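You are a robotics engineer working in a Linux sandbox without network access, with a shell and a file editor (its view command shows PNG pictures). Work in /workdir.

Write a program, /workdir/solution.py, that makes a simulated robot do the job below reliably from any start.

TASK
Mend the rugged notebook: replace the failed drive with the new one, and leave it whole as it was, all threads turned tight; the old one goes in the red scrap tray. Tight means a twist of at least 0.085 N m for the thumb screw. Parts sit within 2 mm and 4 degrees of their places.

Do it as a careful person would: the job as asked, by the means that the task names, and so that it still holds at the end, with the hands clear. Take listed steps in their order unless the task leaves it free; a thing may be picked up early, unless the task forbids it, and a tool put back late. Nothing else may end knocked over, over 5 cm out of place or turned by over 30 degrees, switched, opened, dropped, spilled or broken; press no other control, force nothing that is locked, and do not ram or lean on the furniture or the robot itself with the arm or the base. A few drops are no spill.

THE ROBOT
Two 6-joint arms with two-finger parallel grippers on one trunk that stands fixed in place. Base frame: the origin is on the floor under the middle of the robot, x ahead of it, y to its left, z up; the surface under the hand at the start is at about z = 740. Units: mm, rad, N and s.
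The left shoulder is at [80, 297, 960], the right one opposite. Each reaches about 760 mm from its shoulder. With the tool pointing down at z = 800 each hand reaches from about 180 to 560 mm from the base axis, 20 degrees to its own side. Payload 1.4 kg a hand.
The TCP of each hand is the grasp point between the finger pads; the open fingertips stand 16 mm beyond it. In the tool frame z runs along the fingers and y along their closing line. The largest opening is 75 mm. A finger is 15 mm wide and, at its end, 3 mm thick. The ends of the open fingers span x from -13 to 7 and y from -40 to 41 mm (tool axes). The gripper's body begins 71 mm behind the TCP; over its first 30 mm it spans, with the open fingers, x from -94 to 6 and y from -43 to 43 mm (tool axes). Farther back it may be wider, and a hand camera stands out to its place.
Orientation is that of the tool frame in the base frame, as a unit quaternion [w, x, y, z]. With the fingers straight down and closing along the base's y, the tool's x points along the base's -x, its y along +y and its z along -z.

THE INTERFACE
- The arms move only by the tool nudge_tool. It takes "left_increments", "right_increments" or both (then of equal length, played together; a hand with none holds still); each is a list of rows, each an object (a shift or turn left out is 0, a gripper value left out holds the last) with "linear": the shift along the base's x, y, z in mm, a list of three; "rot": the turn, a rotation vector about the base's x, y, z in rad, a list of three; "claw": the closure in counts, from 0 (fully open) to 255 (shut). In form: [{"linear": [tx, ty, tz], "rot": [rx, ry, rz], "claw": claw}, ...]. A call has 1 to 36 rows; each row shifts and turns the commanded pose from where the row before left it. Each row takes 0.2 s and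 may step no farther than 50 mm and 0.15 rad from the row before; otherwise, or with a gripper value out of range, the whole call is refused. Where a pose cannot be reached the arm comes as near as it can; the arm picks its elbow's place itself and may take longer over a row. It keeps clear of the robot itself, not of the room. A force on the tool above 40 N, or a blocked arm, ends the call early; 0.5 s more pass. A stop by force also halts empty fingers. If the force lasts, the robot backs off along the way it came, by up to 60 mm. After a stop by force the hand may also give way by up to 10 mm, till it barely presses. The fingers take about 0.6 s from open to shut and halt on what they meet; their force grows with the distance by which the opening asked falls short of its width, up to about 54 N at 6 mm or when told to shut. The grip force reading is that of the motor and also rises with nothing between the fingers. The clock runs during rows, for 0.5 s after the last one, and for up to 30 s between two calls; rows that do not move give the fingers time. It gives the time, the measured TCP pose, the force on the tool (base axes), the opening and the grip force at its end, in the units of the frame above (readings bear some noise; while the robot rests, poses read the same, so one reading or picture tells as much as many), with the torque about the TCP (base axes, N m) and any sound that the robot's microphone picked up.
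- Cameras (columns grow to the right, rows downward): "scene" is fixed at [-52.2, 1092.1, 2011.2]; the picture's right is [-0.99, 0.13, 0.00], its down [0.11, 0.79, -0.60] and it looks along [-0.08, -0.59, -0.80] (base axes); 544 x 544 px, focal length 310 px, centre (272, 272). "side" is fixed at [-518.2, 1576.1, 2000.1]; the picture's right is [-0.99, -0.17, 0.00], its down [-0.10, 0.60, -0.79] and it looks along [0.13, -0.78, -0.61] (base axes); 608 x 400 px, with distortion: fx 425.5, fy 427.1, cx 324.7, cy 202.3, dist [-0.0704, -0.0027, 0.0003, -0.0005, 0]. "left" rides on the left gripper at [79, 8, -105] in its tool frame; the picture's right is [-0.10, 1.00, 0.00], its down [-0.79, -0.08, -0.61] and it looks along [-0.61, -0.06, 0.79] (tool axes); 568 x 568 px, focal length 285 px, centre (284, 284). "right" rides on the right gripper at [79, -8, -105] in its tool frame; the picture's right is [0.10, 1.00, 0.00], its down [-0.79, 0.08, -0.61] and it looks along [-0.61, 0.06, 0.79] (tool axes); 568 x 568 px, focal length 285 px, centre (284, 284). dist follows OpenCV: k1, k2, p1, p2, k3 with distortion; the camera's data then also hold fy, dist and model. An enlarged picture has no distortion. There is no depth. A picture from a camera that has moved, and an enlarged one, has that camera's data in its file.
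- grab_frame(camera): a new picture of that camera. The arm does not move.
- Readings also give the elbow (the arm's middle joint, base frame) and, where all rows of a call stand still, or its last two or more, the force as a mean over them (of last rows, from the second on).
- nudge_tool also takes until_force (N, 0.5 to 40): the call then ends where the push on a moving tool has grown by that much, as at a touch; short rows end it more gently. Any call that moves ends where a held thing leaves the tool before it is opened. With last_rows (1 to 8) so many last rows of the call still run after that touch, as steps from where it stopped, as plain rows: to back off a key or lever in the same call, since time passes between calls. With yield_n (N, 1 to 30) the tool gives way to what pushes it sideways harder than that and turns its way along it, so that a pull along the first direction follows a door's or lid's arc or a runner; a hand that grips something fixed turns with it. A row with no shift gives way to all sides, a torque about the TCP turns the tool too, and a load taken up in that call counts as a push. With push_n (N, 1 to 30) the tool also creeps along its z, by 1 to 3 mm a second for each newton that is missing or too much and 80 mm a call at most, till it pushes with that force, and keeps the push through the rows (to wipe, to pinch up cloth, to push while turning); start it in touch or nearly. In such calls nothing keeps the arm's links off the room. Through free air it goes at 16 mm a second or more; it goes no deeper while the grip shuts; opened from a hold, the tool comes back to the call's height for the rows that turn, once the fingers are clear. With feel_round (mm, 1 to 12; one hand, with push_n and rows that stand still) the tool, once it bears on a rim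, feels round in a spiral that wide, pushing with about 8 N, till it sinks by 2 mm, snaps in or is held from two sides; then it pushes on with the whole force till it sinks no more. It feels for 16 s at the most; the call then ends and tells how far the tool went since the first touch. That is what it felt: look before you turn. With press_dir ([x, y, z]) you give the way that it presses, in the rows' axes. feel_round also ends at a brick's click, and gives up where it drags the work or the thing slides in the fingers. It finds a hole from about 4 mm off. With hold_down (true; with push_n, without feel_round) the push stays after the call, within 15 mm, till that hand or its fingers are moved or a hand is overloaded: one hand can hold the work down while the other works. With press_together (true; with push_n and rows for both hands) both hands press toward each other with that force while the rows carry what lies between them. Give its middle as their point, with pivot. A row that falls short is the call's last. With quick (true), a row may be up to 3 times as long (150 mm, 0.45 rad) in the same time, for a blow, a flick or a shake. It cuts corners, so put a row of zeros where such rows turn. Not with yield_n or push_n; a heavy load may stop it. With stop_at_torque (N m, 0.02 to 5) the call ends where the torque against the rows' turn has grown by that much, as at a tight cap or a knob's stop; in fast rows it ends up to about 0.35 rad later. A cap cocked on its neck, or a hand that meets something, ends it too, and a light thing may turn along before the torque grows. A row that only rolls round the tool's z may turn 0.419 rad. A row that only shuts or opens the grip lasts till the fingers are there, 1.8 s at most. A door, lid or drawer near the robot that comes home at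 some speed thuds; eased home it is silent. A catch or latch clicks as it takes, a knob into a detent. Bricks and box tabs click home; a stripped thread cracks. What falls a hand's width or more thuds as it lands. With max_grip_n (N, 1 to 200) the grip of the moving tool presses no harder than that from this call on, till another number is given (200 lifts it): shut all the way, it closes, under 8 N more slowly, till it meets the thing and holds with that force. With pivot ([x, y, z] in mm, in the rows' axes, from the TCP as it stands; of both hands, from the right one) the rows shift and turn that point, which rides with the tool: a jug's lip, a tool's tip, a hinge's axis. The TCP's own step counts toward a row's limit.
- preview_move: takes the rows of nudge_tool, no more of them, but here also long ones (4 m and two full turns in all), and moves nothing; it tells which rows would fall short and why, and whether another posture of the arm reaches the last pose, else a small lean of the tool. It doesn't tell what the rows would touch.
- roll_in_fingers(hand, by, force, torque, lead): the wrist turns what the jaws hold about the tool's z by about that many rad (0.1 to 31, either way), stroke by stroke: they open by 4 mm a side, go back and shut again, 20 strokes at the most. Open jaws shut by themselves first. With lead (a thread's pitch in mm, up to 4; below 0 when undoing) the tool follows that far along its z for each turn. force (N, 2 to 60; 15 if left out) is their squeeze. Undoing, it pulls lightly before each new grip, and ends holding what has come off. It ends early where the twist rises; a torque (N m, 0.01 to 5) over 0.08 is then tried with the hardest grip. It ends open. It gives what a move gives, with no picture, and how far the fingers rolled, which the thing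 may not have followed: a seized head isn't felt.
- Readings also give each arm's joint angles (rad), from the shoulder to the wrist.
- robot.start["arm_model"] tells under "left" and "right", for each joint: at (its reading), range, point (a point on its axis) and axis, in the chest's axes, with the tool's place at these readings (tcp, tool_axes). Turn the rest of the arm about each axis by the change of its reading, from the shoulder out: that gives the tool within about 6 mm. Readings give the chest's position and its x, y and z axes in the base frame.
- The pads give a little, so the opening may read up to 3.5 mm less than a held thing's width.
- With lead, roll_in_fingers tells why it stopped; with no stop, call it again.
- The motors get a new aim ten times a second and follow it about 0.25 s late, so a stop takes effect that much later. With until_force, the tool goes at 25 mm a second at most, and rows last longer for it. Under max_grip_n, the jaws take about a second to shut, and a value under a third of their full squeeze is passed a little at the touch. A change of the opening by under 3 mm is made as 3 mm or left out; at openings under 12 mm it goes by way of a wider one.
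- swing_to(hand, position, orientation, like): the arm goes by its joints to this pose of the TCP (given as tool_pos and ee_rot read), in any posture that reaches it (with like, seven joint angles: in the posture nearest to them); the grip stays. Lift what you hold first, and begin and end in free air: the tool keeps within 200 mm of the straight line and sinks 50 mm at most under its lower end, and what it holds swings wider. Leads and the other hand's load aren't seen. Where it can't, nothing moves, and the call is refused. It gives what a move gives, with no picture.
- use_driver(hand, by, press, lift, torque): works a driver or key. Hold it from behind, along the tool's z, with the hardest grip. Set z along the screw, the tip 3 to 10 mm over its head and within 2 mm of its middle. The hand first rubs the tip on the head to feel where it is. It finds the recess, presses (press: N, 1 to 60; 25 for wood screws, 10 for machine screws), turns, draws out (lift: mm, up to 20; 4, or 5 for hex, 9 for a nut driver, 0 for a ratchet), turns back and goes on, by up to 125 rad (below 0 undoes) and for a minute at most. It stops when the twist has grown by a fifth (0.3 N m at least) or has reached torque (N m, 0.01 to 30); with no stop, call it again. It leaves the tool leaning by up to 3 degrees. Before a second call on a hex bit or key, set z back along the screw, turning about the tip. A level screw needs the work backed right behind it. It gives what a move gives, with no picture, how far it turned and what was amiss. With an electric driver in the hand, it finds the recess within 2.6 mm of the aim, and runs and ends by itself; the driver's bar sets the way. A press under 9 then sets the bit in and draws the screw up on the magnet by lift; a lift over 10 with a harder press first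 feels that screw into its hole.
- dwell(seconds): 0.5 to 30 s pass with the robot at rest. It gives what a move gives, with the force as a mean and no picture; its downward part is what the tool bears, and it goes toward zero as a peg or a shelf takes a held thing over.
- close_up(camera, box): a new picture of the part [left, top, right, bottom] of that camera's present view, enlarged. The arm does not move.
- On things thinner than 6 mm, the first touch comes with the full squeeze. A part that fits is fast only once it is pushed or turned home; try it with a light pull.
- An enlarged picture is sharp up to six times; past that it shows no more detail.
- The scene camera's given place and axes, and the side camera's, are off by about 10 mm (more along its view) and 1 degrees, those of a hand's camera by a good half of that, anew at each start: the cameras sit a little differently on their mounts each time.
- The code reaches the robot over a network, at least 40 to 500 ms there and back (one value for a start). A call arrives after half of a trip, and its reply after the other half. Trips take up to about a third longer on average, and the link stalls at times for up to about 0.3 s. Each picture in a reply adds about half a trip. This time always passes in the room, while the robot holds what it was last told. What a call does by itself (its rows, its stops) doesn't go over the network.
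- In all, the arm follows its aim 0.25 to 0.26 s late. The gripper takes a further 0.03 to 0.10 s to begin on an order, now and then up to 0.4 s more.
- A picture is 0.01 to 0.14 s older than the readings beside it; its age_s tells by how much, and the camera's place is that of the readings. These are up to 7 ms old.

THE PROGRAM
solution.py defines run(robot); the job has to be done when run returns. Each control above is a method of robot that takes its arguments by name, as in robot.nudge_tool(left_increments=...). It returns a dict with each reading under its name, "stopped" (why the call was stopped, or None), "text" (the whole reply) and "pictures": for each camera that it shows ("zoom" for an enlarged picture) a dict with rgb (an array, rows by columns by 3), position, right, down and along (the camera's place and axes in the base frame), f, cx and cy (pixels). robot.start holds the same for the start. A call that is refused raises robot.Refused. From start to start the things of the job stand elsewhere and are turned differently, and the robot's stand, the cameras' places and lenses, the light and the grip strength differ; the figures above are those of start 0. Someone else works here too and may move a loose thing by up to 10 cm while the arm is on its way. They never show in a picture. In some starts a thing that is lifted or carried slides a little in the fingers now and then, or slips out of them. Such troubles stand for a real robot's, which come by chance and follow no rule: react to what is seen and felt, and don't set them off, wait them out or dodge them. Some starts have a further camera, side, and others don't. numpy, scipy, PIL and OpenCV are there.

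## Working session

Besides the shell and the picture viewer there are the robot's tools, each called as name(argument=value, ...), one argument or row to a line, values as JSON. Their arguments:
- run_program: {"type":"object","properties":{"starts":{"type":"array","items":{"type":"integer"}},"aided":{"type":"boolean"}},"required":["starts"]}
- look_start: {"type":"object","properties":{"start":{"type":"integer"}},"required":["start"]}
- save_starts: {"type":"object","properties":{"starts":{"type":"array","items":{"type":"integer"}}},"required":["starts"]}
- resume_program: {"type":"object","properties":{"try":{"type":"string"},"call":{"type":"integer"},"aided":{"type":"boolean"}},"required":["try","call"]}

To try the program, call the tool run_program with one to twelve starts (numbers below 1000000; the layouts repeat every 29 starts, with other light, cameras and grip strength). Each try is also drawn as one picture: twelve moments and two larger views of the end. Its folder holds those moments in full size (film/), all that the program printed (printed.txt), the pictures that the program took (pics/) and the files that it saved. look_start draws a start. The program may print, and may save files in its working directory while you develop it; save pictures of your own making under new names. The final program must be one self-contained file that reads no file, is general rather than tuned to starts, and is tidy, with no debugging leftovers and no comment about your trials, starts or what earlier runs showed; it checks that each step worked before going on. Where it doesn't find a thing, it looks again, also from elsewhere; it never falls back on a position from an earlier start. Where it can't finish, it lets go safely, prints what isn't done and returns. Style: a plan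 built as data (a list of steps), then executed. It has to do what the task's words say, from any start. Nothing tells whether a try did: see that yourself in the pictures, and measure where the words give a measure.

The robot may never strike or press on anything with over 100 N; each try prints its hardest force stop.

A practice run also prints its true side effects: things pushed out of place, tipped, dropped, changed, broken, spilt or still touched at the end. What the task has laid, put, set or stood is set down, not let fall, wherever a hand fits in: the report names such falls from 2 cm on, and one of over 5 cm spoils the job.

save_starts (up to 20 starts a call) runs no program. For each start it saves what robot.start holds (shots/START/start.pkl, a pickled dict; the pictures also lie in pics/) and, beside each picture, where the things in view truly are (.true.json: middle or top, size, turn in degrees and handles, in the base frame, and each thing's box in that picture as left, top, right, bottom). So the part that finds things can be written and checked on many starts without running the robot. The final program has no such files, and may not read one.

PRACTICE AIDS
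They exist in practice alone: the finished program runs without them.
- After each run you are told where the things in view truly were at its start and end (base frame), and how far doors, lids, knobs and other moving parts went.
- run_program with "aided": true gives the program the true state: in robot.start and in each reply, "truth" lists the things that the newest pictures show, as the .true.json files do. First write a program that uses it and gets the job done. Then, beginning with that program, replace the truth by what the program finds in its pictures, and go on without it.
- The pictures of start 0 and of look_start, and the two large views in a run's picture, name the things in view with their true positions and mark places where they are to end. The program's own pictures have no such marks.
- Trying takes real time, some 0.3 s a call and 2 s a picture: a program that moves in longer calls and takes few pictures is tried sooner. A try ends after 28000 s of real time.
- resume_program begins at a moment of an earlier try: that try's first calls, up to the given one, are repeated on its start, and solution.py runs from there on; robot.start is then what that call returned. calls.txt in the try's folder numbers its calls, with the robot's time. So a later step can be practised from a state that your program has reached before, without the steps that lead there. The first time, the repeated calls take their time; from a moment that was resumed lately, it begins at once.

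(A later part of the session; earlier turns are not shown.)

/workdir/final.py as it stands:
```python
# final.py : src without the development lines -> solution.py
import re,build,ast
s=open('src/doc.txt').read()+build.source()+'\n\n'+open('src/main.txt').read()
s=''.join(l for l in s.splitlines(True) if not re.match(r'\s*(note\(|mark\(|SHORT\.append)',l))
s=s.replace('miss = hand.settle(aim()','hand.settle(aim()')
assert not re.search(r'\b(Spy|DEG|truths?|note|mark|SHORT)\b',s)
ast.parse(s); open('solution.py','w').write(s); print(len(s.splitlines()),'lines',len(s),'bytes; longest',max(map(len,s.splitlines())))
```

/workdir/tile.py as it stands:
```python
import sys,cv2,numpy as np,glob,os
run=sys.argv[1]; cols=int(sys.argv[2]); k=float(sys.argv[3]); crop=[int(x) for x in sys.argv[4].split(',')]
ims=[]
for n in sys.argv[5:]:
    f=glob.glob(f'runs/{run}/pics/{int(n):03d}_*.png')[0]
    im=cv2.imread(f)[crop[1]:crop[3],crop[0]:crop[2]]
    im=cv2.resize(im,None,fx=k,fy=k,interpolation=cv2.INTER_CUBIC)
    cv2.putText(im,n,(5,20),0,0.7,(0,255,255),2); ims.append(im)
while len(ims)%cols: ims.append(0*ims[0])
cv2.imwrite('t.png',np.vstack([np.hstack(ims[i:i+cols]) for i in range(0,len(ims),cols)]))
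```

View /workdir/t.png

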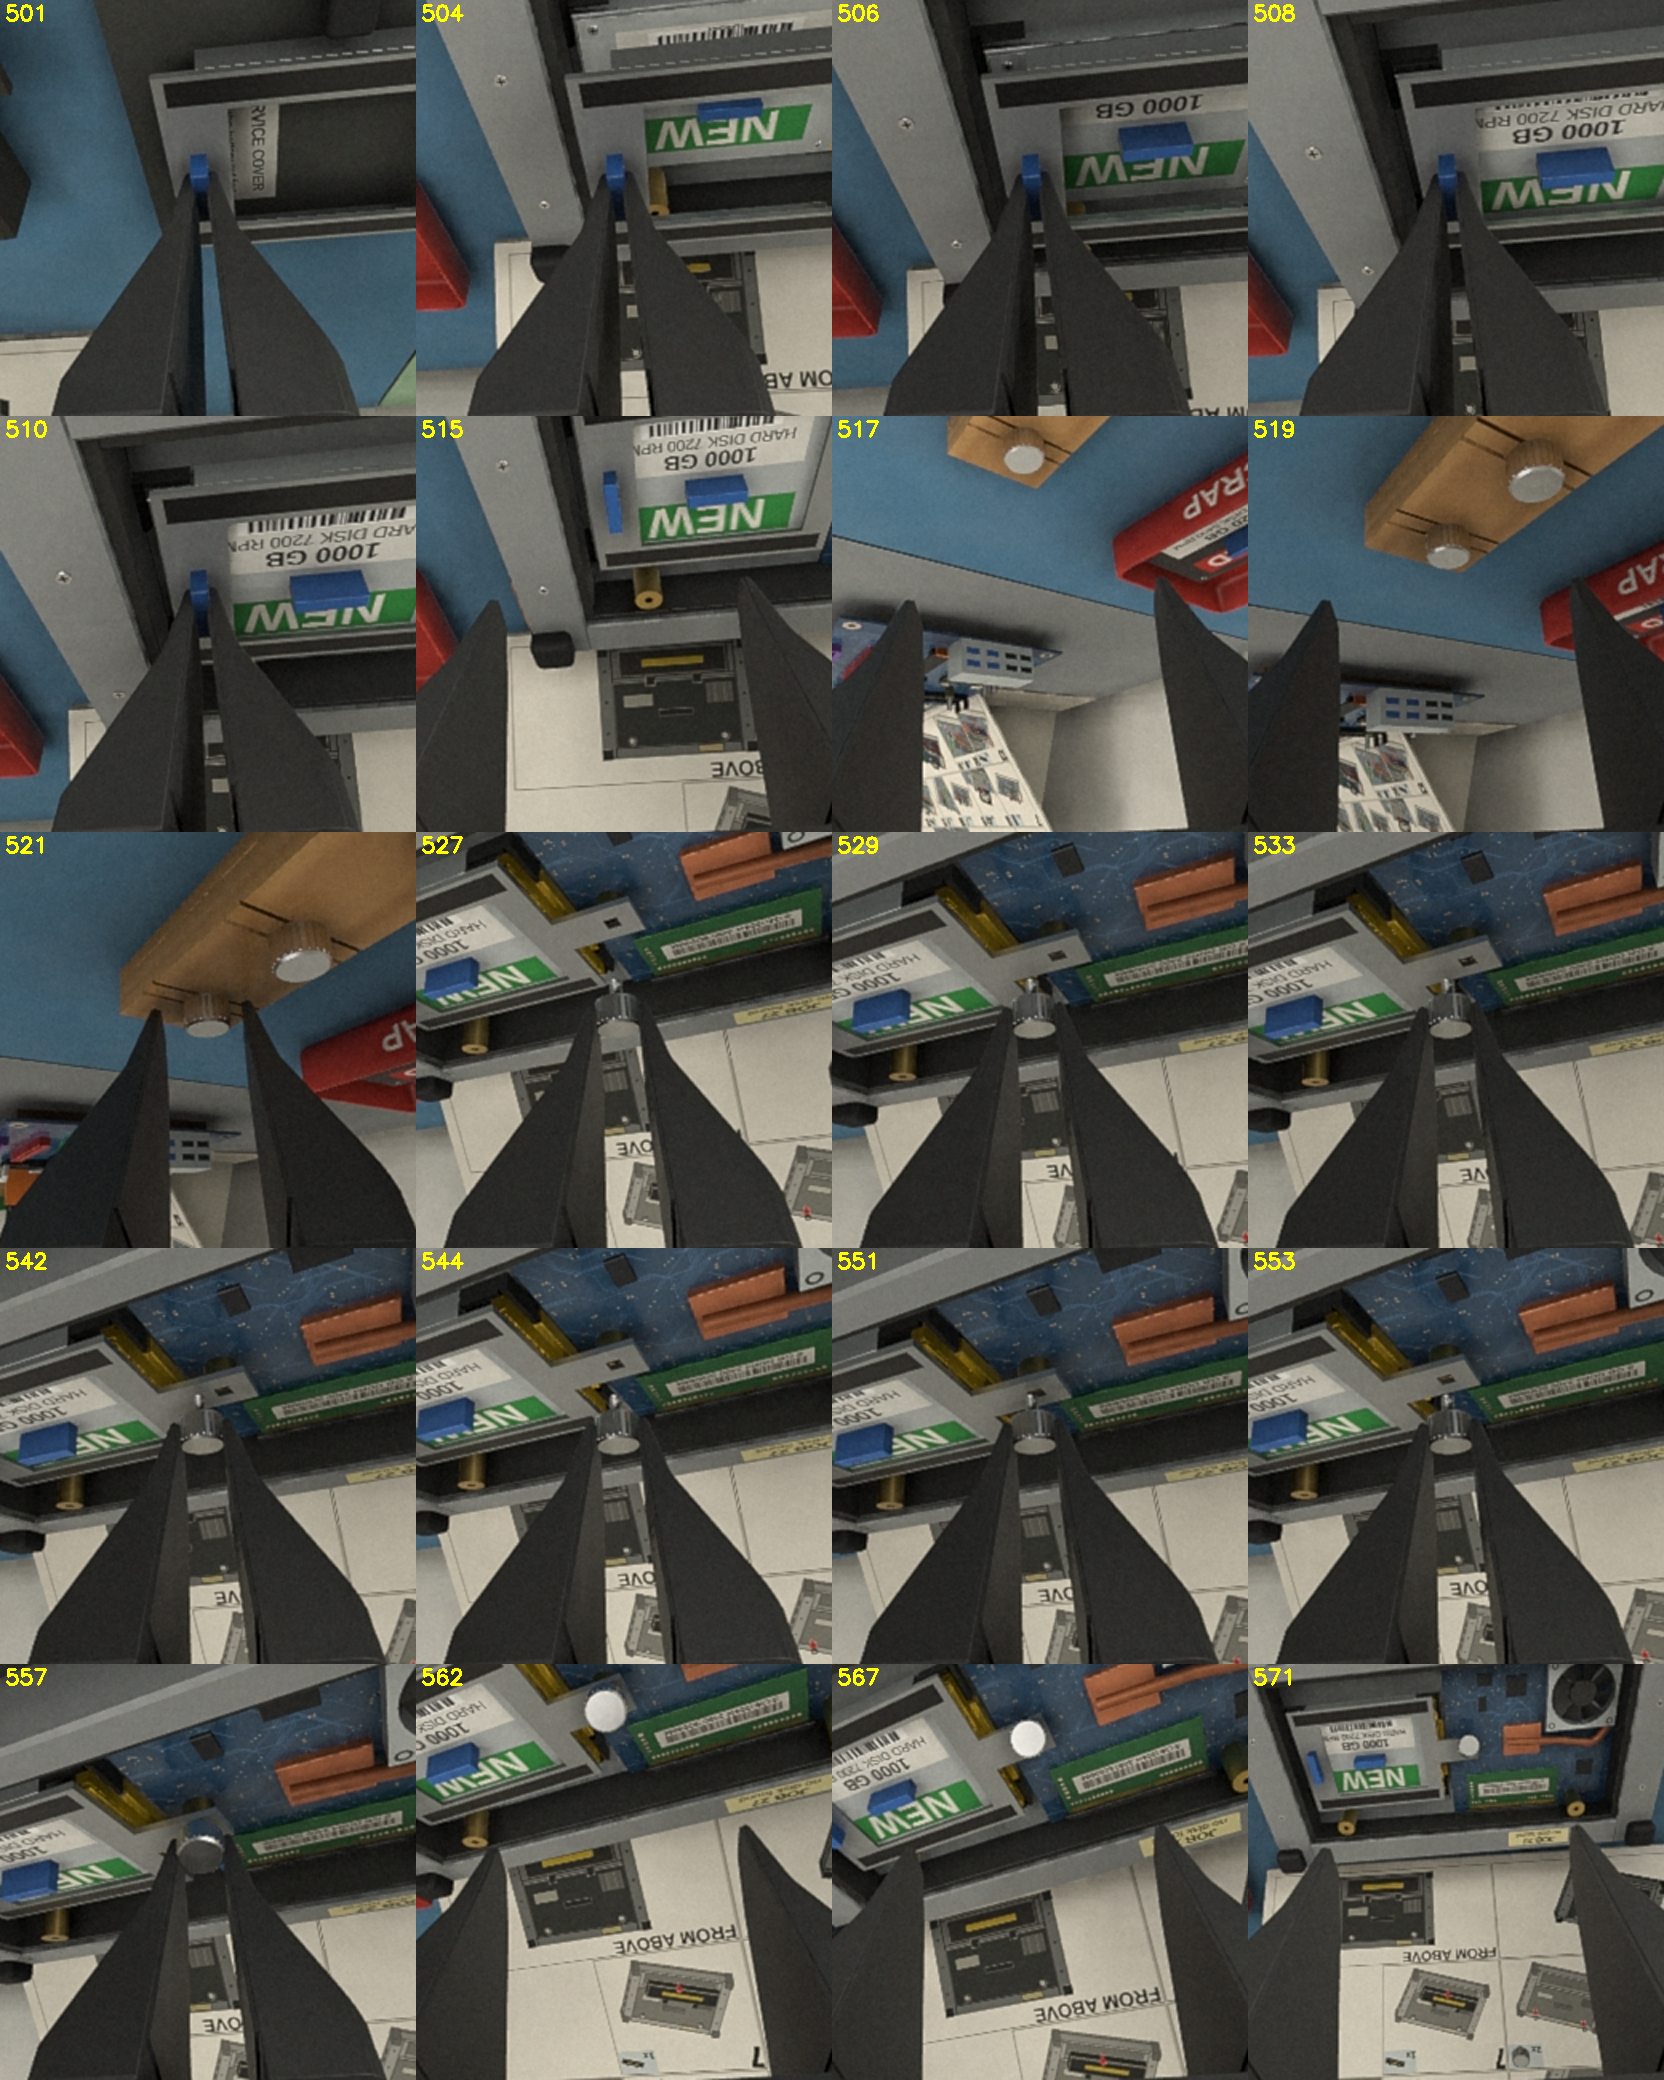

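run_program(
  starts=[80,62,58],
  aided=true,
)

```text
start 80: the program ran to its end; ended at 2291 s after 865 calls; force stops 0; side effects: none; picture: runs/050_start80/film.png
truly, at the start (base frame, mm): service cover middle [461.0, 165.0, 789.0], turned -90.0 degrees; drive middle [302.0, -78.0, 750.0], turned -25.0 degrees; clip-in battery middle [373.0, 165.0, 782.0], turned -90.0 degrees; thumb screw middle [511.0, 253.0, 786.0], turned -90.0 degrees; thumb screw middle [511.0, 77.0, 786.0], turned -90.0 degrees; red scrap tray top [560.0, -120.0, 744.0], turned -93.0 degrees; rugged notebook middle [435.0, 165.0, 771.0], turned -90.0 degrees; screw block middle [410.0, -100.0, 748.0], turned -90.0 degrees; steel thumb nut middle [281.0, -365.0, 757.0], turned 90.0 degrees; red scrap tray middle [560.0, -120.0, 752.0], turned -93.0 degrees; cooler clip middle [329.0, -365.0, 762.0], turned -90.0 degrees; notebook leaflet middle [676.0, 188.0, 873.0], turned -91.0 degrees; steel thumb nut middle [281.0, -411.0, 757.0], turned 90.0 degrees; cooler clip middle [329.0, -410.0, 762.0], turned -90.0 degrees; parts block middle [305.0, -435.0, 746.0], turned -90.0 degrees
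truly, at the end (base frame, mm): service cover middle [461.0, 165.0, 789.0], turned -90.0 degrees; drive middle [461.0, 105.0, 771.0], turned -90.0 degrees; clip-in battery middle [373.0, 165.0, 782.0], turned -90.0 degrees; thumb screw middle [511.0, 77.0, 786.0], turned 161.0 degrees; failed drive middle [544.0, -133.0, 754.0], turned -93.0 degrees; red scrap tray top [560.0, -120.0, 744.0], turned -93.0 degrees; cooler clip middle [329.0, -410.0, 762.0], turned -90.0 degrees; cooler clip middle [329.0, -365.0, 762.0], turned -90.0 degrees; steel thumb nut middle [281.0, -411.0, 757.0], turned 90.0 degrees; beeper middle [329.0, -455.0, 754.0], turned -90.0 degrees; steel thumb nut middle [281.0, -457.0, 757.0], turned 90.0 degrees; steel thumb nut middle [281.0, -365.0, 757.0], turned 90.0 degrees; parts block middle [305.0, -435.0, 746.0], turned -90.0 degrees; steel thumb nut middle [281.0, -503.0, 757.0], turned 90.0 degrees; mainboard middle [485.0, -445.0, 769.0], turned -90.0 degrees; processor pad middle [300.0, -585.0, 746.0], turned -90.0 degrees

start 62: the program ran to its end; ended at 2659 s after 1034 calls; force stops 0; side effects: none; picture: runs/050_start62/film.png
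truly, at the start (base frame, mm): service cover middle [561.0, 215.0, 789.0], turned -90.0 degrees; drive middle [376.0, -40.0, 750.0], turned 77.0 degrees; clip-in battery middle [473.0, 215.0, 782.0], turned -90.0 degrees; thumb screw middle [611.0, 303.0, 786.0], turned -90.0 degrees; thumb screw middle [611.0, 127.0, 786.0], turned -90.0 degrees; red scrap tray top [732.0, -59.0, 744.0], turned -87.0 degrees; rugged notebook middle [535.0, 215.0, 771.0], turned -90.0 degrees; screw block middle [510.0, -50.0, 748.0], turned -90.0 degrees; steel thumb nut middle [381.0, -315.0, 757.0], turned 90.0 degrees; cooler clip middle [429.0, -315.0, 762.0], turned -90.0 degrees; steel thumb nut middle [381.0, -361.0, 757.0], turned 90.0 degrees; cooler clip middle [429.0, -360.0, 762.0], turned -90.0 degrees; parts block middle [405.0, -385.0, 746.0], turned -90.0 degrees; steel thumb nut middle [381.0, -407.0, 757.0], turned 90.0 degrees; beeper middle [429.0, -405.0, 754.0], turned -90.0 degrees; mainboard middle [585.0, -395.0, 769.0], turned -90.0 degrees
truly, at the end (base frame, mm): service cover middle [561.0, 215.0, 789.0], turned -90.0 degrees; drive middle [560.0, 155.0, 771.0], turned -90.0 degrees; clip-in battery middle [473.0, 215.0, 783.0], turned -90.0 degrees; thumb screw middle [610.0, 127.0, 786.0], turned 53.0 degrees; failed drive middle [716.0, -75.0, 754.0], turned -87.0 degrees; red scrap tray top [732.0, -59.0, 744.0], turned -87.0 degrees; steel thumb nut middle [381.0, -407.0, 757.0], turned 90.0 degrees; steel thumb nut middle [381.0, -453.0, 757.0], turned 90.0 degrees; steel thumb nut middle [381.0, -361.0, 757.0], turned 90.0 degrees; beeper middle [429.0, -405.0, 754.0], turned -90.0 degrees; cooler clip middle [429.0, -360.0, 762.0],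 turned -90.0 degrees; parts block middle [405.0, -385.0, 746.0], turned -90.0 degrees; steel thumb nut middle [381.0, -315.0, 757.0], turned 90.0 degrees; cooler clip middle [429.0, -315.0, 762.0], turned -90.0 degrees; processor pad middle [400.0, -535.0, 746.0], turned -90.0 degrees; finned cooler middle [390.0, -650.0, 758.0], turned -86.0 degrees
stopped in row 4 (left hand): the held thing left the tool; the commanded pose is now the measured one

start 58: the program ran to its end; ended at 2465 s after 932 calls; force stops 0; side effects: none; picture: runs/050_start58/film.png
truly, at the start (base frame, mm): service cover middle [561.0, 215.0, 789.0], turned -90.0 degrees; drive middle [396.0, -91.0, 750.0], turned -44.0 degrees; clip-in battery middle [473.0, 215.0, 782.0], turned -90.0 degrees; thumb screw middle [611.0, 303.0, 786.0], turned -90.0 degrees; thumb screw middle [611.0, 127.0, 786.0], turned -90.0 degrees; red scrap tray top [639.0, -67.0, 744.0], turned -78.0 degrees; screw block middle [510.0, -50.0, 748.0], turned -90.0 degrees; steel thumb nut middle [381.0, -315.0, 757.0], turned 90.0 degrees; cooler clip middle [429.0, -315.0, 762.0], turned -90.0 degrees; rugged notebook middle [535.0, 215.0, 771.0], turned -90.0 degrees; steel thumb nut middle [381.0, -361.0, 757.0], turned 90.0 degrees; cooler clip middle [429.0, -360.0, 762.0], turned -90.0 degrees; parts block middle [405.0, -385.0, 746.0], turned -90.0 degrees; steel thumb nut middle [381.0, -407.0, 757.0], turned 90.0 degrees; beeper middle [429.0, -405.0, 754.0], turned -90.0 degrees; red scrap tray middle [639.0, -67.0, 752.0], turned -78.0 degrees
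truly, at the end (base frame, mm): service cover middle [561.0, 215.0, 789.0], turned -90.0 degrees; drive middle [561.0, 155.0, 771.0], turned -90.0 degrees; clip-in battery middle [473.0, 215.0, 783.0], turned -90.0 degrees; thumb screw middle [611.0, 127.0, 786.0], turned 177.0 degrees; failed drive middle [630.0, -84.0, 754.0], turned -77.0 degrees; red scrap tray top [639.0, -67.0, 744.0], turned -78.0 degrees; steel thumb nut middle [381.0, -407.0, 757.0], turned 90.0 degrees; steel thumb nut middle [381.0, -453.0, 757.0], turned 90.0 degrees; steel thumb nut middle [381.0, -361.0, 757.0], turned 90.0 degrees; beeper middle [429.0, -405.0, 754.0], turned -90.0 degrees; cooler clip middle [429.0, -360.0, 762.0], turned -90.0 degrees; parts block middle [405.0, -385.0, 746.0], turned -90.0 degrees; steel thumb nut middle [381.0, -315.0, 757.0], turned 90.0 degrees; cooler clip middle [429.0, -315.0, 762.0], turned -90.0 degrees; processor pad middle [400.0, -535.0, 746.0], turned -90.0 degrees; finned cooler middle [390.0, -650.0, 758.0], turned -86.0 degrees
```

```bash
cd /workdir && python final.py && python tile.py 049_start62 3 1 0,0,568,568 444 446 448 503 505 507; cat src/world.py
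```

```text
1567 lines 82100 bytes; longest 120
# ---------------------------------------------------------------- what is known of the hands and the things

FLAT = np.array([1, 1, 0, 0, 0, 1])
CELL = 4.0      # mm from point to point of the map of the bench
MET, WELL_MET = 0.45, 0.62      # the share of a thing's edges that a picture has to bear out, and that it should
SEATED = (0.8, 0.8, 0.3, 0.003, 0.003, 0.008)       # the spread of a part's pose in its seat
BASES = ("notebook", "tray", "block", "cover")


class Part:
    def __init__(self, name, boxes, slot):
        self.name, self.boxes, self.rows, self.slot = name, boxes, edge_points(boxes), slot
        self.at = None                          # its pose: in the tool's frame while a hand holds it
        self.hand, self.base = None, None       # what holds it, or what it rests on
        self.origin, self.goal = None, None     # the sites that it is being taken from and to
        self.body = boxes[boxes[:, 1] < 150] if name == "notebook" else boxes
        spans = [(self.body[:, k].min(), self.body[:, k + 1].max()) for k in (0, 2)]
        self.corners = np.array(list(product(*spans, [0])))

    @property
    def pose(self):
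        return self.hand.pose @ self.at if self.hand else self.at

    @property
    def site(self):
        return Site(self.base, inv(self.base.at) @ self.at)

    @property
    def hidden(self):
        """The fingers leave too little of a screw to be seen."""
        return self.hand and self.name in HOLES

    def covers(self, points, margin=0):
        local = apply(inv(self.at), points)
        return ((local > self.corners[0] - margin) & (local < self.corners[-1] + margin))[..., :2].all(-1)

    def nears(self, points):
        """Whether any of these points is too low over it, or too near beside it."""
        local, low, high = apply(inv(self.at), points)[:, None], self.boxes[:, 0:6:2], self.boxes[:, 1:6:2]
        return ((local > low - [18, 18, 99]) & (local < high + [18, 18, 9])).all(-1).any()


class Site(NamedTuple):
    """A pose on a thing."""
    base: Part
    at: np.ndarray

    @property
    def pose(self):
        return self.base.at @ self.at


class World:
    """The hands' errors and the things' poses, with one joint doubt (covariance) that each picture narrows."""

    def __init__(self, robot):
        self.robot = robot
        self.hands = self.left, self.right = Hand(robot, "left"), Hand(robot, "right")
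        self.left.other, self.right.other = self.right, self.left
        count = len(ERROR_SPREAD)
        self.slots = {hand: slice(count * k, count * (k + 1)) for k, hand in enumerate(self.hands)}
        self.parts = {name: Part(name, boxes, slice(2 * count + 6 * k, 2 * count + 6 * k + 6))
                      for k, (name, boxes) in enumerate(SHAPES.items())}
        self.size = 2 * count + 6 * len(SHAPES)
        self.doubt = np.zeros((self.size, self.size))
        self.bench, self.notebook = self.parts["bench"], self.parts["notebook"]
        self.bench.at = placed(0, 0, BENCH)

    def held(self, hand):
        return next((part for part in self.parts.values() if part.hand is hand), None)

    def own(self, part):
        return np.eye(6, self.size, part.slot.start)

    def riding(self, hand, T):
        """How a frame at pose T in the tool's follows the errors."""
        return carried(T) @ hand.sway() @ np.eye(len(hand.error), self.size, self.slots[hand].start)

    def relative(self, part, hand):
        """A thing's pose in the tool's frame, and how that follows the errors."""
        if part.hand:
            return part.at, self.own(part)
        T = inv(hand.pose) @ part.at
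        return T, self.own(part) - self.riding(hand, T)

    def age(self):
        for hand, slot in self.slots.items():
            self.doubt[slot, slot] += np.diag(hand.wander)
            hand.wander = 0 * hand.wander

    def define(self, part, T, follows, spread, holder):
        """Gives a thing a new pose, whose error follows the others' and has a spread of its own."""
        self.age()
        change = np.eye(self.size)
        change[part.slot] = follows
        self.doubt = change @ self.doubt @ change.T
        self.doubt[part.slot, part.slot] += np.diag(np.square(spread))
        part.at, part.hand, part.base = (T, holder, None) if holder in self.hands else (T, None, holder)

    def seat(self, part, site, spread=SEATED):
        """Takes a thing to be at a site."""
        self.define(part, site.pose, carried(site.at) @ self.own(site.base), spread, site.base)

    def attach(self, part, hand):
        part.origin = part.site
        self.define(part, *self.relative(part, hand), (1.0, 1.0, 1.0, 0.015, 0.015, 0.015), hand)

    def rest(self, part, base, height):
        """A held thing now rests on another."""
        T = inv(base.at) @ part.pose
        T = placed(*T[:2, 3], height, yaw_of(T))
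        follows = np.where(FLAT[:, None], self.own(part) + self.riding(part.hand, part.at), carried(T) @ self.own(base))
        self.define(part, base.at @ T, follows, (1.5, 1.5, 0.3, 0.003, 0.003, 0.02), base)

    def suppose(self, part, T, hand, askew):
        """Puts a thing at pose T, as this hand's picture suggests: known beside the hand, not by itself."""
        base = next((other for other in map(self.parts.get, BASES) if other.base and other.covers(T[:3, 3])
                     and other is not part and T[2, 3] > other.at[2, 3] + 2), self.bench)
        follows = self.riding(hand, inv(hand.pose) @ T) * (1 if askew else FLAT[:, None])
        self.define(part, T, follows, (5, 5, 8, 0.12, 0.12, 0.06) if askew else (4, 4, 0.2, 0.002, 0.002, 0.05), base)

    def loosen(self, part, shift):
        """Allows for a thing, with all that rests on it, to have moved by about so many mm."""
        follows = np.zeros((self.size, 6))
        for other in self.parts.values():
            if other.at is not None and part in (other, other.base):
                follows[other.slot] = carried(inv(part.at) @ other.at)
        spread = shift * np.repeat([1, 1 / np.abs(part.corners).max()], 3) * (1 if part.hand else 0.1 + 0.9 * FLAT)
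        self.doubt = self.doubt + follows * spread ** 2 @ follows.T

    def shift(self, step):
        for hand, slot in self.slots.items():
            hand.error = hand.error + step[slot]
        for part in self.parts.values():
            if part.at is not None:
                part.at = stepped(part.at, step[part.slot])

    def snapshot(self):
        self.age()
        return (self.doubt.copy(), [hand.error for hand in self.hands],
                [(part.at, part.hand, part.base) for part in self.parts.values()])

    def restore(self, snapshot):
        self.doubt = snapshot[0].copy()
        for hand, error in zip(self.hands, snapshot[1]):
            hand.error = error
        for part, state in zip(self.parts.values(), snapshot[2]):
            part.at, part.hand, part.base = state

    # -- pictures

    def view(self, hand):
        view = View(self.robot.grab_frame(camera=hand.name)["pictures"][hand.name])
        for piece in gripper(hand.opening):
            view.hide(apply(inv(hand.mount), piece), 4)
        for piece in gripper(hand.other.opening):
            piece = apply(inv(hand.pose @ hand.mount) @ hand.other.pose, piece)
            if piece[:, 2].min() > 10:
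                view.hide(piece, 12)
        return view

    def outline(self, hand, view, without=()):
        """The edges that this hand's picture should show, thing by thing."""
        poses = {part: inv(hand.pose @ hand.mount) @ part.pose for part in self.parts.values() if part.at is not None}
        scene = [(part.boxes, T) for part, T in poses.items()]
        edges = {part: Edges(view, np.r_[part.rows, flanks(part.boxes, T)], T, scene) for part, T in poses.items()
                 if part not in without and part.hand is not hand.other and not part.hidden}
        return {part: these for part, these in edges.items() if len(these.points) >= 12}

    def fit(self, hand, view, without=()):
        """Fits hand and things to the picture; gives for each thing in view the share of its edges that are met."""
        self.age()
        total, unsure, camera = np.zeros(self.size), self.doubt, inv(hand.mount)
        outline = self.outline(hand, view, without)
        groups = {part: [(outline[other], inv(part.at) @ other.at) for other in outline if part in (other, other.base)]
                  for part in outline}
        for part in sorted(groups, key=lambda part: -sum(len(edges.points) for edges, _ in groups[part])):
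            T, follows = self.relative(part, hand)
            slopes = np.vstack([edges.slopes(camera @ T @ on) @ carried(on) for edges, on in groups[part]])
            doubt, knowledge = follows @ unsure @ follows.T, 10 * slopes.T @ slopes / len(slopes)
            if np.trace(knowledge @ doubt) > 40:
                gain = heed(unsure, follows, knowledge) @ knowledge
                step, unsure = gain @ search(view, groups[part], camera @ T, doubt), unsure - gain @ (follows @ unsure)
                self.shift(step)
                total += step
        for reaches in ((5, 4, 3), (2, 2)):
            outline = self.outline(hand, view, without)
            if not outline:
                return {}
            for reach in reaches:
                poses, follows = zip(*(self.relative(part, hand) for part in outline))
                misses, slopes = zip(*(edges.misses(camera @ T, reach) for edges, T in zip(outline.values(), poses)))
                found, follows = np.isfinite(np.concatenate(misses)), np.vstack(follows)
                miss, slope, step = np.concatenate(misses)[found], block_diag(*slopes)[found], np.zeros(self.size)
                for width in (reach, reach / 2, reach / 4):
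                    rest = (miss - slope @ (follows @ step)) / max(width, 0.5)
                    weighted = slope.T / (1 + rest ** 2) ** 2 / PIXEL_DOUBT ** 2
                    gain = heed(self.doubt, follows, weighted @ slope)
                    step = gain @ (weighted @ (miss + slope @ (follows @ total))) - total
                self.shift(step)
                total += step
        doubt = self.doubt - gain @ (weighted @ slope) @ (follows @ self.doubt)
        self.doubt = (doubt + doubt.T) / 2
        return {part: share_met(miss - slope @ own, slope, outline[part].weights)
                for part, miss, slope, own in zip(outline, misses, slopes, (follows @ step).reshape(-1, 6))}

    def look(self, hand, *needed):
        """Narrows the doubt by a new picture; gives those of the needed things that aren't where they should be."""
        view, held, wanted = self.view(hand), self.held(hand), {*needed, *(part.base for part in needed)}
        if held:
            self.loosen(held, 0.5)
            wanted |= {held, held.goal.base}
        before = self.snapshot()
        met = self.fit(hand, view)
        note("look", met)
        doubtful = [part for part in met if part in wanted and met[part] < WELL_MET]
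        if doubtful:
            fitted = self.snapshot()
            self.restore(before)
            hand.wander = (6 * ERROR_DRIFT) ** 2
            for part in doubtful:
                self.loosen(part, 3)
            loosened = self.snapshot()
            again = self.fit(hand, view)
            note("  loosened", again)
            telling = [part for part in met if {part, part.base} & wanted]
            if sum(max(again.get(part, 0), MET) - max(met[part], MET) for part in telling) > 0.08:
                met, before = again, loosened
            else:
                self.restore(fitted)
        astray = [part for part in met if met[part] < MET]
        if astray:
            self.restore(before)
            met = self.fit(hand, view, astray)
            note("  without", met)
        seen = [thing for part in met if met[part] >= MET for thing in (part, part.base)]
        return [part for part in needed if part not in seen and not part.hidden]

    def spot(self, part, hand, place, within, levels, poses=()):
        """Looks for a thing near a place: level at one of these heights, or else askew; tells whether it is there."""
        view, before, best = self.view(hand), self.snapshot(), (MET + 0.15, None)
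        riders = {other: inv(part.at) @ other.at for other in self.parts.values() if other.base is part}
        sketch = np.vstack([part.body, *(shifted(other.boxes, T[:3, 3]) for other, T in riders.items())])
        guesses = [(1, T) for T in poses]
        for level in levels:
            guesses += match(view, hand.pose @ hand.mount, sketch, placed(*place[:2], level), within)
        for score, T in guesses:
            turned_round = part.at is not None and T[:3, 0] @ part.at[:3, 0] < 0
            self.suppose(part, T, hand, len(levels) > 1)
            for other, on in riders.items():
                self.seat(other, Site(part, on))
            met = self.fit(hand, view)
            note("guess", part.name, score, T[:3, 3], yaw_of(T), met, gap(part.at, T) * DEG)
            merit = min(met.get(part, 0), 2 * score) - 0.2 * turned_round
            best = (merit, self.snapshot()) if merit > best[0] else best
            self.restore(before)
        self.restore(best[1] or before)
        return best[1] is not None

    def bare(self, hand, view):
        """A grid of points on the bench, square with the notebook, and which of them this picture shows as bare mat."""
        points = apply(self.notebook.at, grid(np.arange(-600.0, 600.0, CELL)))
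        at = apply(inv(hand.pose @ hand.mount), points)
        colours = np.log(view.colours(view.pixels(at)) + 8)
        bare = view.shows(view.pixels(at)) & (at[..., 2] > 20) & (colours[..., 2] - colours[..., 0] > 0.22)
        for part in self.parts.values():
            if part.base is not None:
                bare &= ~part.covers(points)
        return points, bare.astype(np.uint8)


def heed(doubt, follows, knowledge):
    """How all errors answer to evidence on a few quantities that follow them, given how much it tells of those."""
    shared = doubt @ follows.T
    return shared @ inv(np.eye(len(follows)) + knowledge @ follows @ shared)


def share_met(misses, slopes, weights):
    """The share of a thing's edge points that are met, among those that tell of the direction that fits worst."""
    met = np.abs(misses) < 0.9 + 0.25 * norm(slopes[:, :3], axis=1)
    slopes = slopes[:, :2] * weights[:, None] / (norm(slopes[:, :2], axis=1, keepdims=True) + 0.3)
    overall = 6 * np.average(met, weights=weights ** 2) * np.eye(2)
    shares = np.linalg.solve(slopes.T @ slopes + 6 * np.eye(2), slopes.T * met @ slopes + overall)
    return np.linalg.eigvals(shares).real.min()
```

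View /workdir/t.png

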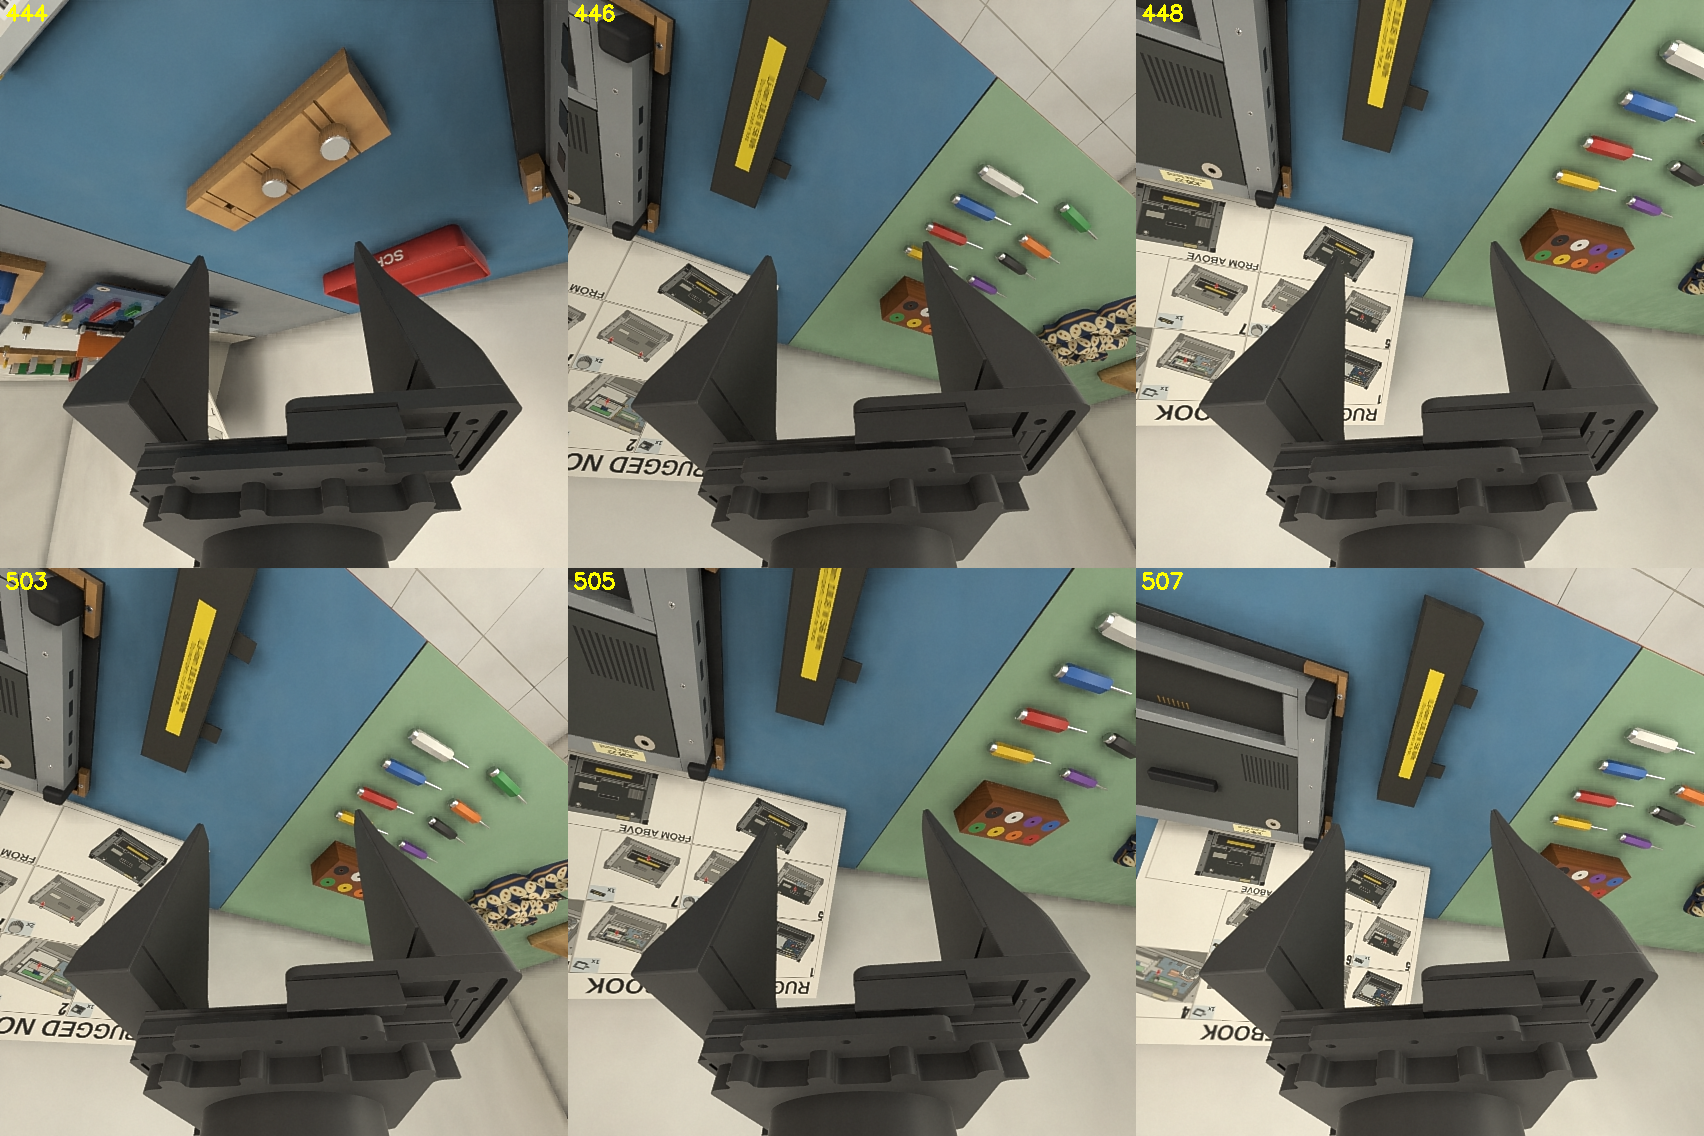

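```bash
cd /workdir && for r in runs/04[3-7]_* runs/050_*; do [ -f $r/notes.txt ] && echo $r $(grep -a -E "sites|route (battery|cover)" $r/notes.txt | head -4 | sed -E 's/^ *[0-9]+ +[0-9.]+s? //' | cut -c1-75| tr '\n' '|' ); done | cut -c1-260 | tail -32; grep -c . runs/049_start62/calls.txt;  ls runs/049_start62/pics | grep png | head -150 | tr '\n' ' '
```

```text
runs/043_start8 [31] sites 158|[31] route battery left 51.60 0.25 bench [379.85 376.4 0. ] 1.56|[261] sites 29|[261] route cover left 11.60 0.25 bench [375.09 499.31 0. ] 1.58|
runs/044_start30 [31] sites 154|[31] route battery left 51.60 0.25 bench [377.55 379.13 0. ] 1.58|[252] sites 37|[252] route cover left 11.60 0.25 bench [378.58 499.03 0. ] 1.59|
runs/044_start32 [31] sites 166|[31] route battery left 51.60 0.25 bench [411. 376.96 0. ] 1.57|[339] sites 33|[339] route cover left 11.60 0.25 bench [419.53 499.13 0. ] 1.58|
runs/044_start36 [31] sites 208|[31] route battery left 51.60 0.25 bench [370.94 376.68 0. ] 1.57|[66] sites 209|[66] route battery left 51.60 0.25 bench [377.62 376.78 0. ] 1.57|
runs/044_start38 [31] sites 154|[31] route battery left 51.60 0.25 bench [429.08 316.86 0. ] 1.56|[250] sites 38|[250] route cover left 11.60 0.25 bench [438.34 439.22 0. ] 1.55|
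runs/044_start40 [31] sites 131|[31] route battery left 51.60 0.25 bench [417.22 436.51 0. ] 1.58|
runs/044_start42 [31] sites 91|[31] route battery left 51.60 0.25 bench [328.86 437.13 0. ] 1.58|[246] sites 10|[246] route cover left 11.60 0.25 bench [318.77 559.77 0. ] 1.58|
runs/044_start46 [31] sites 117|[31] route battery left 51.60 0.25 bench [479.99 437.16 0. ] 1.58|[64] sites 118|[64] route battery left 51.60 0.25 bench [478.7 438.29 0. ] 1.58|
runs/044_start50 [31] sites 176|[31] route battery left 51.60 0.25 bench [428.83 318.22 0. ] 1.58|[402] sites 40|[402] route cover left 11.60 0.25 bench [414.96 438.32 0. ] 1.59|
runs/046_start41 [31] sites 88|[31] route battery left 51.60 0.25 0.50 bench [414.33 326.15 0. ] 1.58|
runs/046_start48 [31] sites 75|[31] route battery left 51.60 0.25 0.50 bench [415.99 328.32 0. ] 1.56|[304] sites 21|[304] route cover left 11.60 0.25 0.50 bench [426.44 449.24 0. ] 1.55|
runs/046_start55 [31] sites 81|[31] route battery left 51.60 0.25 0.50 bench [359.18 369.03 0. ] 1.55|[280] sites 18|[280] route cover left 11.60 0.25 0.50 bench [388.78 497.26 0. ] 1.55|
runs/046_start61 [31] sites 91|[31] route battery left 51.60 0.25 0.50 bench [419.2 389.53 0. ] 1.57|
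runs/046_start67 [31] sites 75|[31] route battery left 51.60 0.25 0.50 bench [426.72 328.92 0. ] 1.55|[310] sites 23|[310] route cover left 11.60 0.35 0.50 bench [433.6 454.5 0. ] 1.55|
runs/046_start69 [31] sites 65|[31] route battery left 51.60 0.25 0.50 bench [418.85 448.27 0. ] 1.57|[338] sites 16|[338] route cover left 11.60 0.25 0.50 bench [417.04 566.7 0. ] 1.57|
runs/046_start71 [31] sites 53|[31] route battery left 51.60 0.25 0.50 bench [329.42 420. 0. ] 1.57|[289] sites 6|[289] route cover left 11.60 0.25 0.50 bench [326.55 537.89 0. ] 1.58|
runs/046_start75 [31] sites 68|[31] route battery left 51.60 0.25 0.50 bench [479.37 445.48 0. ] 1.58|
runs/047_start104 [31] sites 67|[31] route battery left 51.60 0.25 0.50 bench [476.5 445.39 0. ] 1.58|[310] sites 15|[310] route cover left 11.60 0.35 0.38 bench [479.02 568.19 0. ] 1.58|
runs/047_start31 [31] sites 91|[31] route battery left 51.60 0.25 0.50 bench [430.18 328.73 0. ] 1.57|[251] sites 21|[251] route cover left 11.60 0.25 0.50 bench [416.11 448.24 0. ] 1.58|
runs/047_start33 [31] sites 61|[31] route battery left 51.60 0.25 0.50 bench [477.58 417.06 0. ] 1.57|[279] sites 10|[279] route cover left 11.60 0.35 0.14 bench [477.89 539.05 0. ] 1.57|
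runs/047_start39 [31] sites 89|[31] route battery left 51.60 0.25 0.50 bench [367.07 386.97 0. ] 1.58|[256] sites 22|[256] route cover left 11.60 0.25 0.50 bench [389.15 506.44 0. ] 1.58|
runs/047_start43 [31] sites 94|[31] route battery left 51.60 0.25 0.50 bench [356.38 370.93 0. ] 1.58|[259] sites 23|[259] route cover left 11.60 0.25 0.50 bench [386.29 503.92 0. ] 1.58|
runs/047_start45 [31] sites 84|[31] route battery left 51.60 0.25 0.50 bench [416.44 326.27 0. ] 1.56|[278] sites 23|[278] route cover left 11.60 0.25 0.49 bench [428.08 449.31 0. ] 1.56|
runs/047_start47 [31] sites 88|[31] route battery left 51.60 0.25 0.50 bench [384.86 388.3 0. ] 1.58|[252] sites 24|[252] route cover left 11.60 0.25 0.50 bench [383.79 508.57 0. ] 1.57|
runs/047_start49 [31] sites 75|[31] route battery left 51.60 0.25 0.50 bench [418.53 324.32 0. ] 1.55|[263] sites 25|[263] route cover left 11.60 0.35 0.47 bench [422.27 448.43 0. ] 1.55|
runs/047_start53 [31] sites 89|[31] route battery left 51.60 0.25 0.50 bench [428.7 329.01 0. ] 1.57|[272] sites 23|[272] route cover left 11.60 0.25 0.50 bench [418.96 447.68 0. ] 1.58|
runs/047_start54 [31] sites 77|[31] route battery left 51.60 0.25 0.50 bench [439.96 326.43 0. ] 1.55|[271] sites 23|[271] route cover left 11.60 0.35 0.50 bench [417.74 449.63 0. ] 1.55|
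runs/047_start57 [31] sites 99|[31] route battery left 51.60 0.25 0.50 bench [434.14 329.31 0. ] 1.56|[262] sites 32|[262] route cover left 11.60 0.35 0.50 bench [448.43 447.08 0. ] 1.56|
runs/047_start70 [31] sites 87|[31] route battery left 51.60 0.25 0.50 bench [417.89 325.56 0. ] 1.58|[66] sites 87|[66] route battery left 51.60 0.25 0.50 bench [416.61 329.49 0. ] 1.57|
runs/050_start58 [31] sites 85|[31] route battery left 51.60 0.25 0.50 bench [476.08 417.87 0. ] 1.57|[275] sites 18|[275] route cover left 11.60 0.35 0.30 bench [446.98 539.99 0. ] 1.58|
runs/050_start62 [31] sites 60|[31] route battery left 51.60 0.25 0.50 bench [473.58 419.85 0. ] 1.57|[293] sites 11|[293] route cover left 11.60 0.35 0.13 bench [478.78 537.1 0. ] 1.57|
runs/050_start80 [35] sites 76|[35] route battery left 51.60 0.25 0.50 bench [383.19 388.69 0. ] 1.57|[271] sites 23|[271] route cover left 11.60 0.25 0.50 bench [388.74 509.32 0. ] 1.56|
455
000_left.png 000_right.png 000_scene.png 000_side.png 004_zoom.png 006_zoom.png 010_zoom.png 012_zoom.png 017_left.png 020_left.png 023_left.png 027_right.png 030_right.png 033_right.png 037_left.png 040_left.png 042_left.png 045_left.png 047_left.png 050_left.png 051_left.png 056_left.png 061_right.png 081_left.png 085_left.png 087_left.png 089_left.png 092_left.png 094_left.png 097_left.png 103_left.png 107_left.png 109_left.png 116_left.png 120_left.png 122_left.png 124_left.png 186_left.png 188_left.png 190_left.png 221_left.png 223_left.png 225_left.png 228_left.png 230_left.png 232_left.png 238_left.png 240_left.png 250_left.png 260_left.png 262_left.png 267_left.png 269_left.png 280_left.png 286_left.png 289_left.png 291_left.png 293_left.png 353_left.png 356_left.png 358_left.png 395_left.png 397_left.png 399_left.png 401_left.png 404_left.png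 407_left.png 413_left.png 415_left.png 424_left.png 432_left.png 434_left.png 439_left.png 444_left.png 446_left.png 448_left.png 450_left.png 454_left.png 456_left.png 458_left.png 462_left.png 464_left.png 466_left.png 471_left.png 473_left.png 475_left.png 479_left.png 481_left.png 483_left.png 487_left.png 489_left.png 491_left.png 495_left.png 497_left.png 499_left.png 503_left.png 505_left.png 507_left.png 
```

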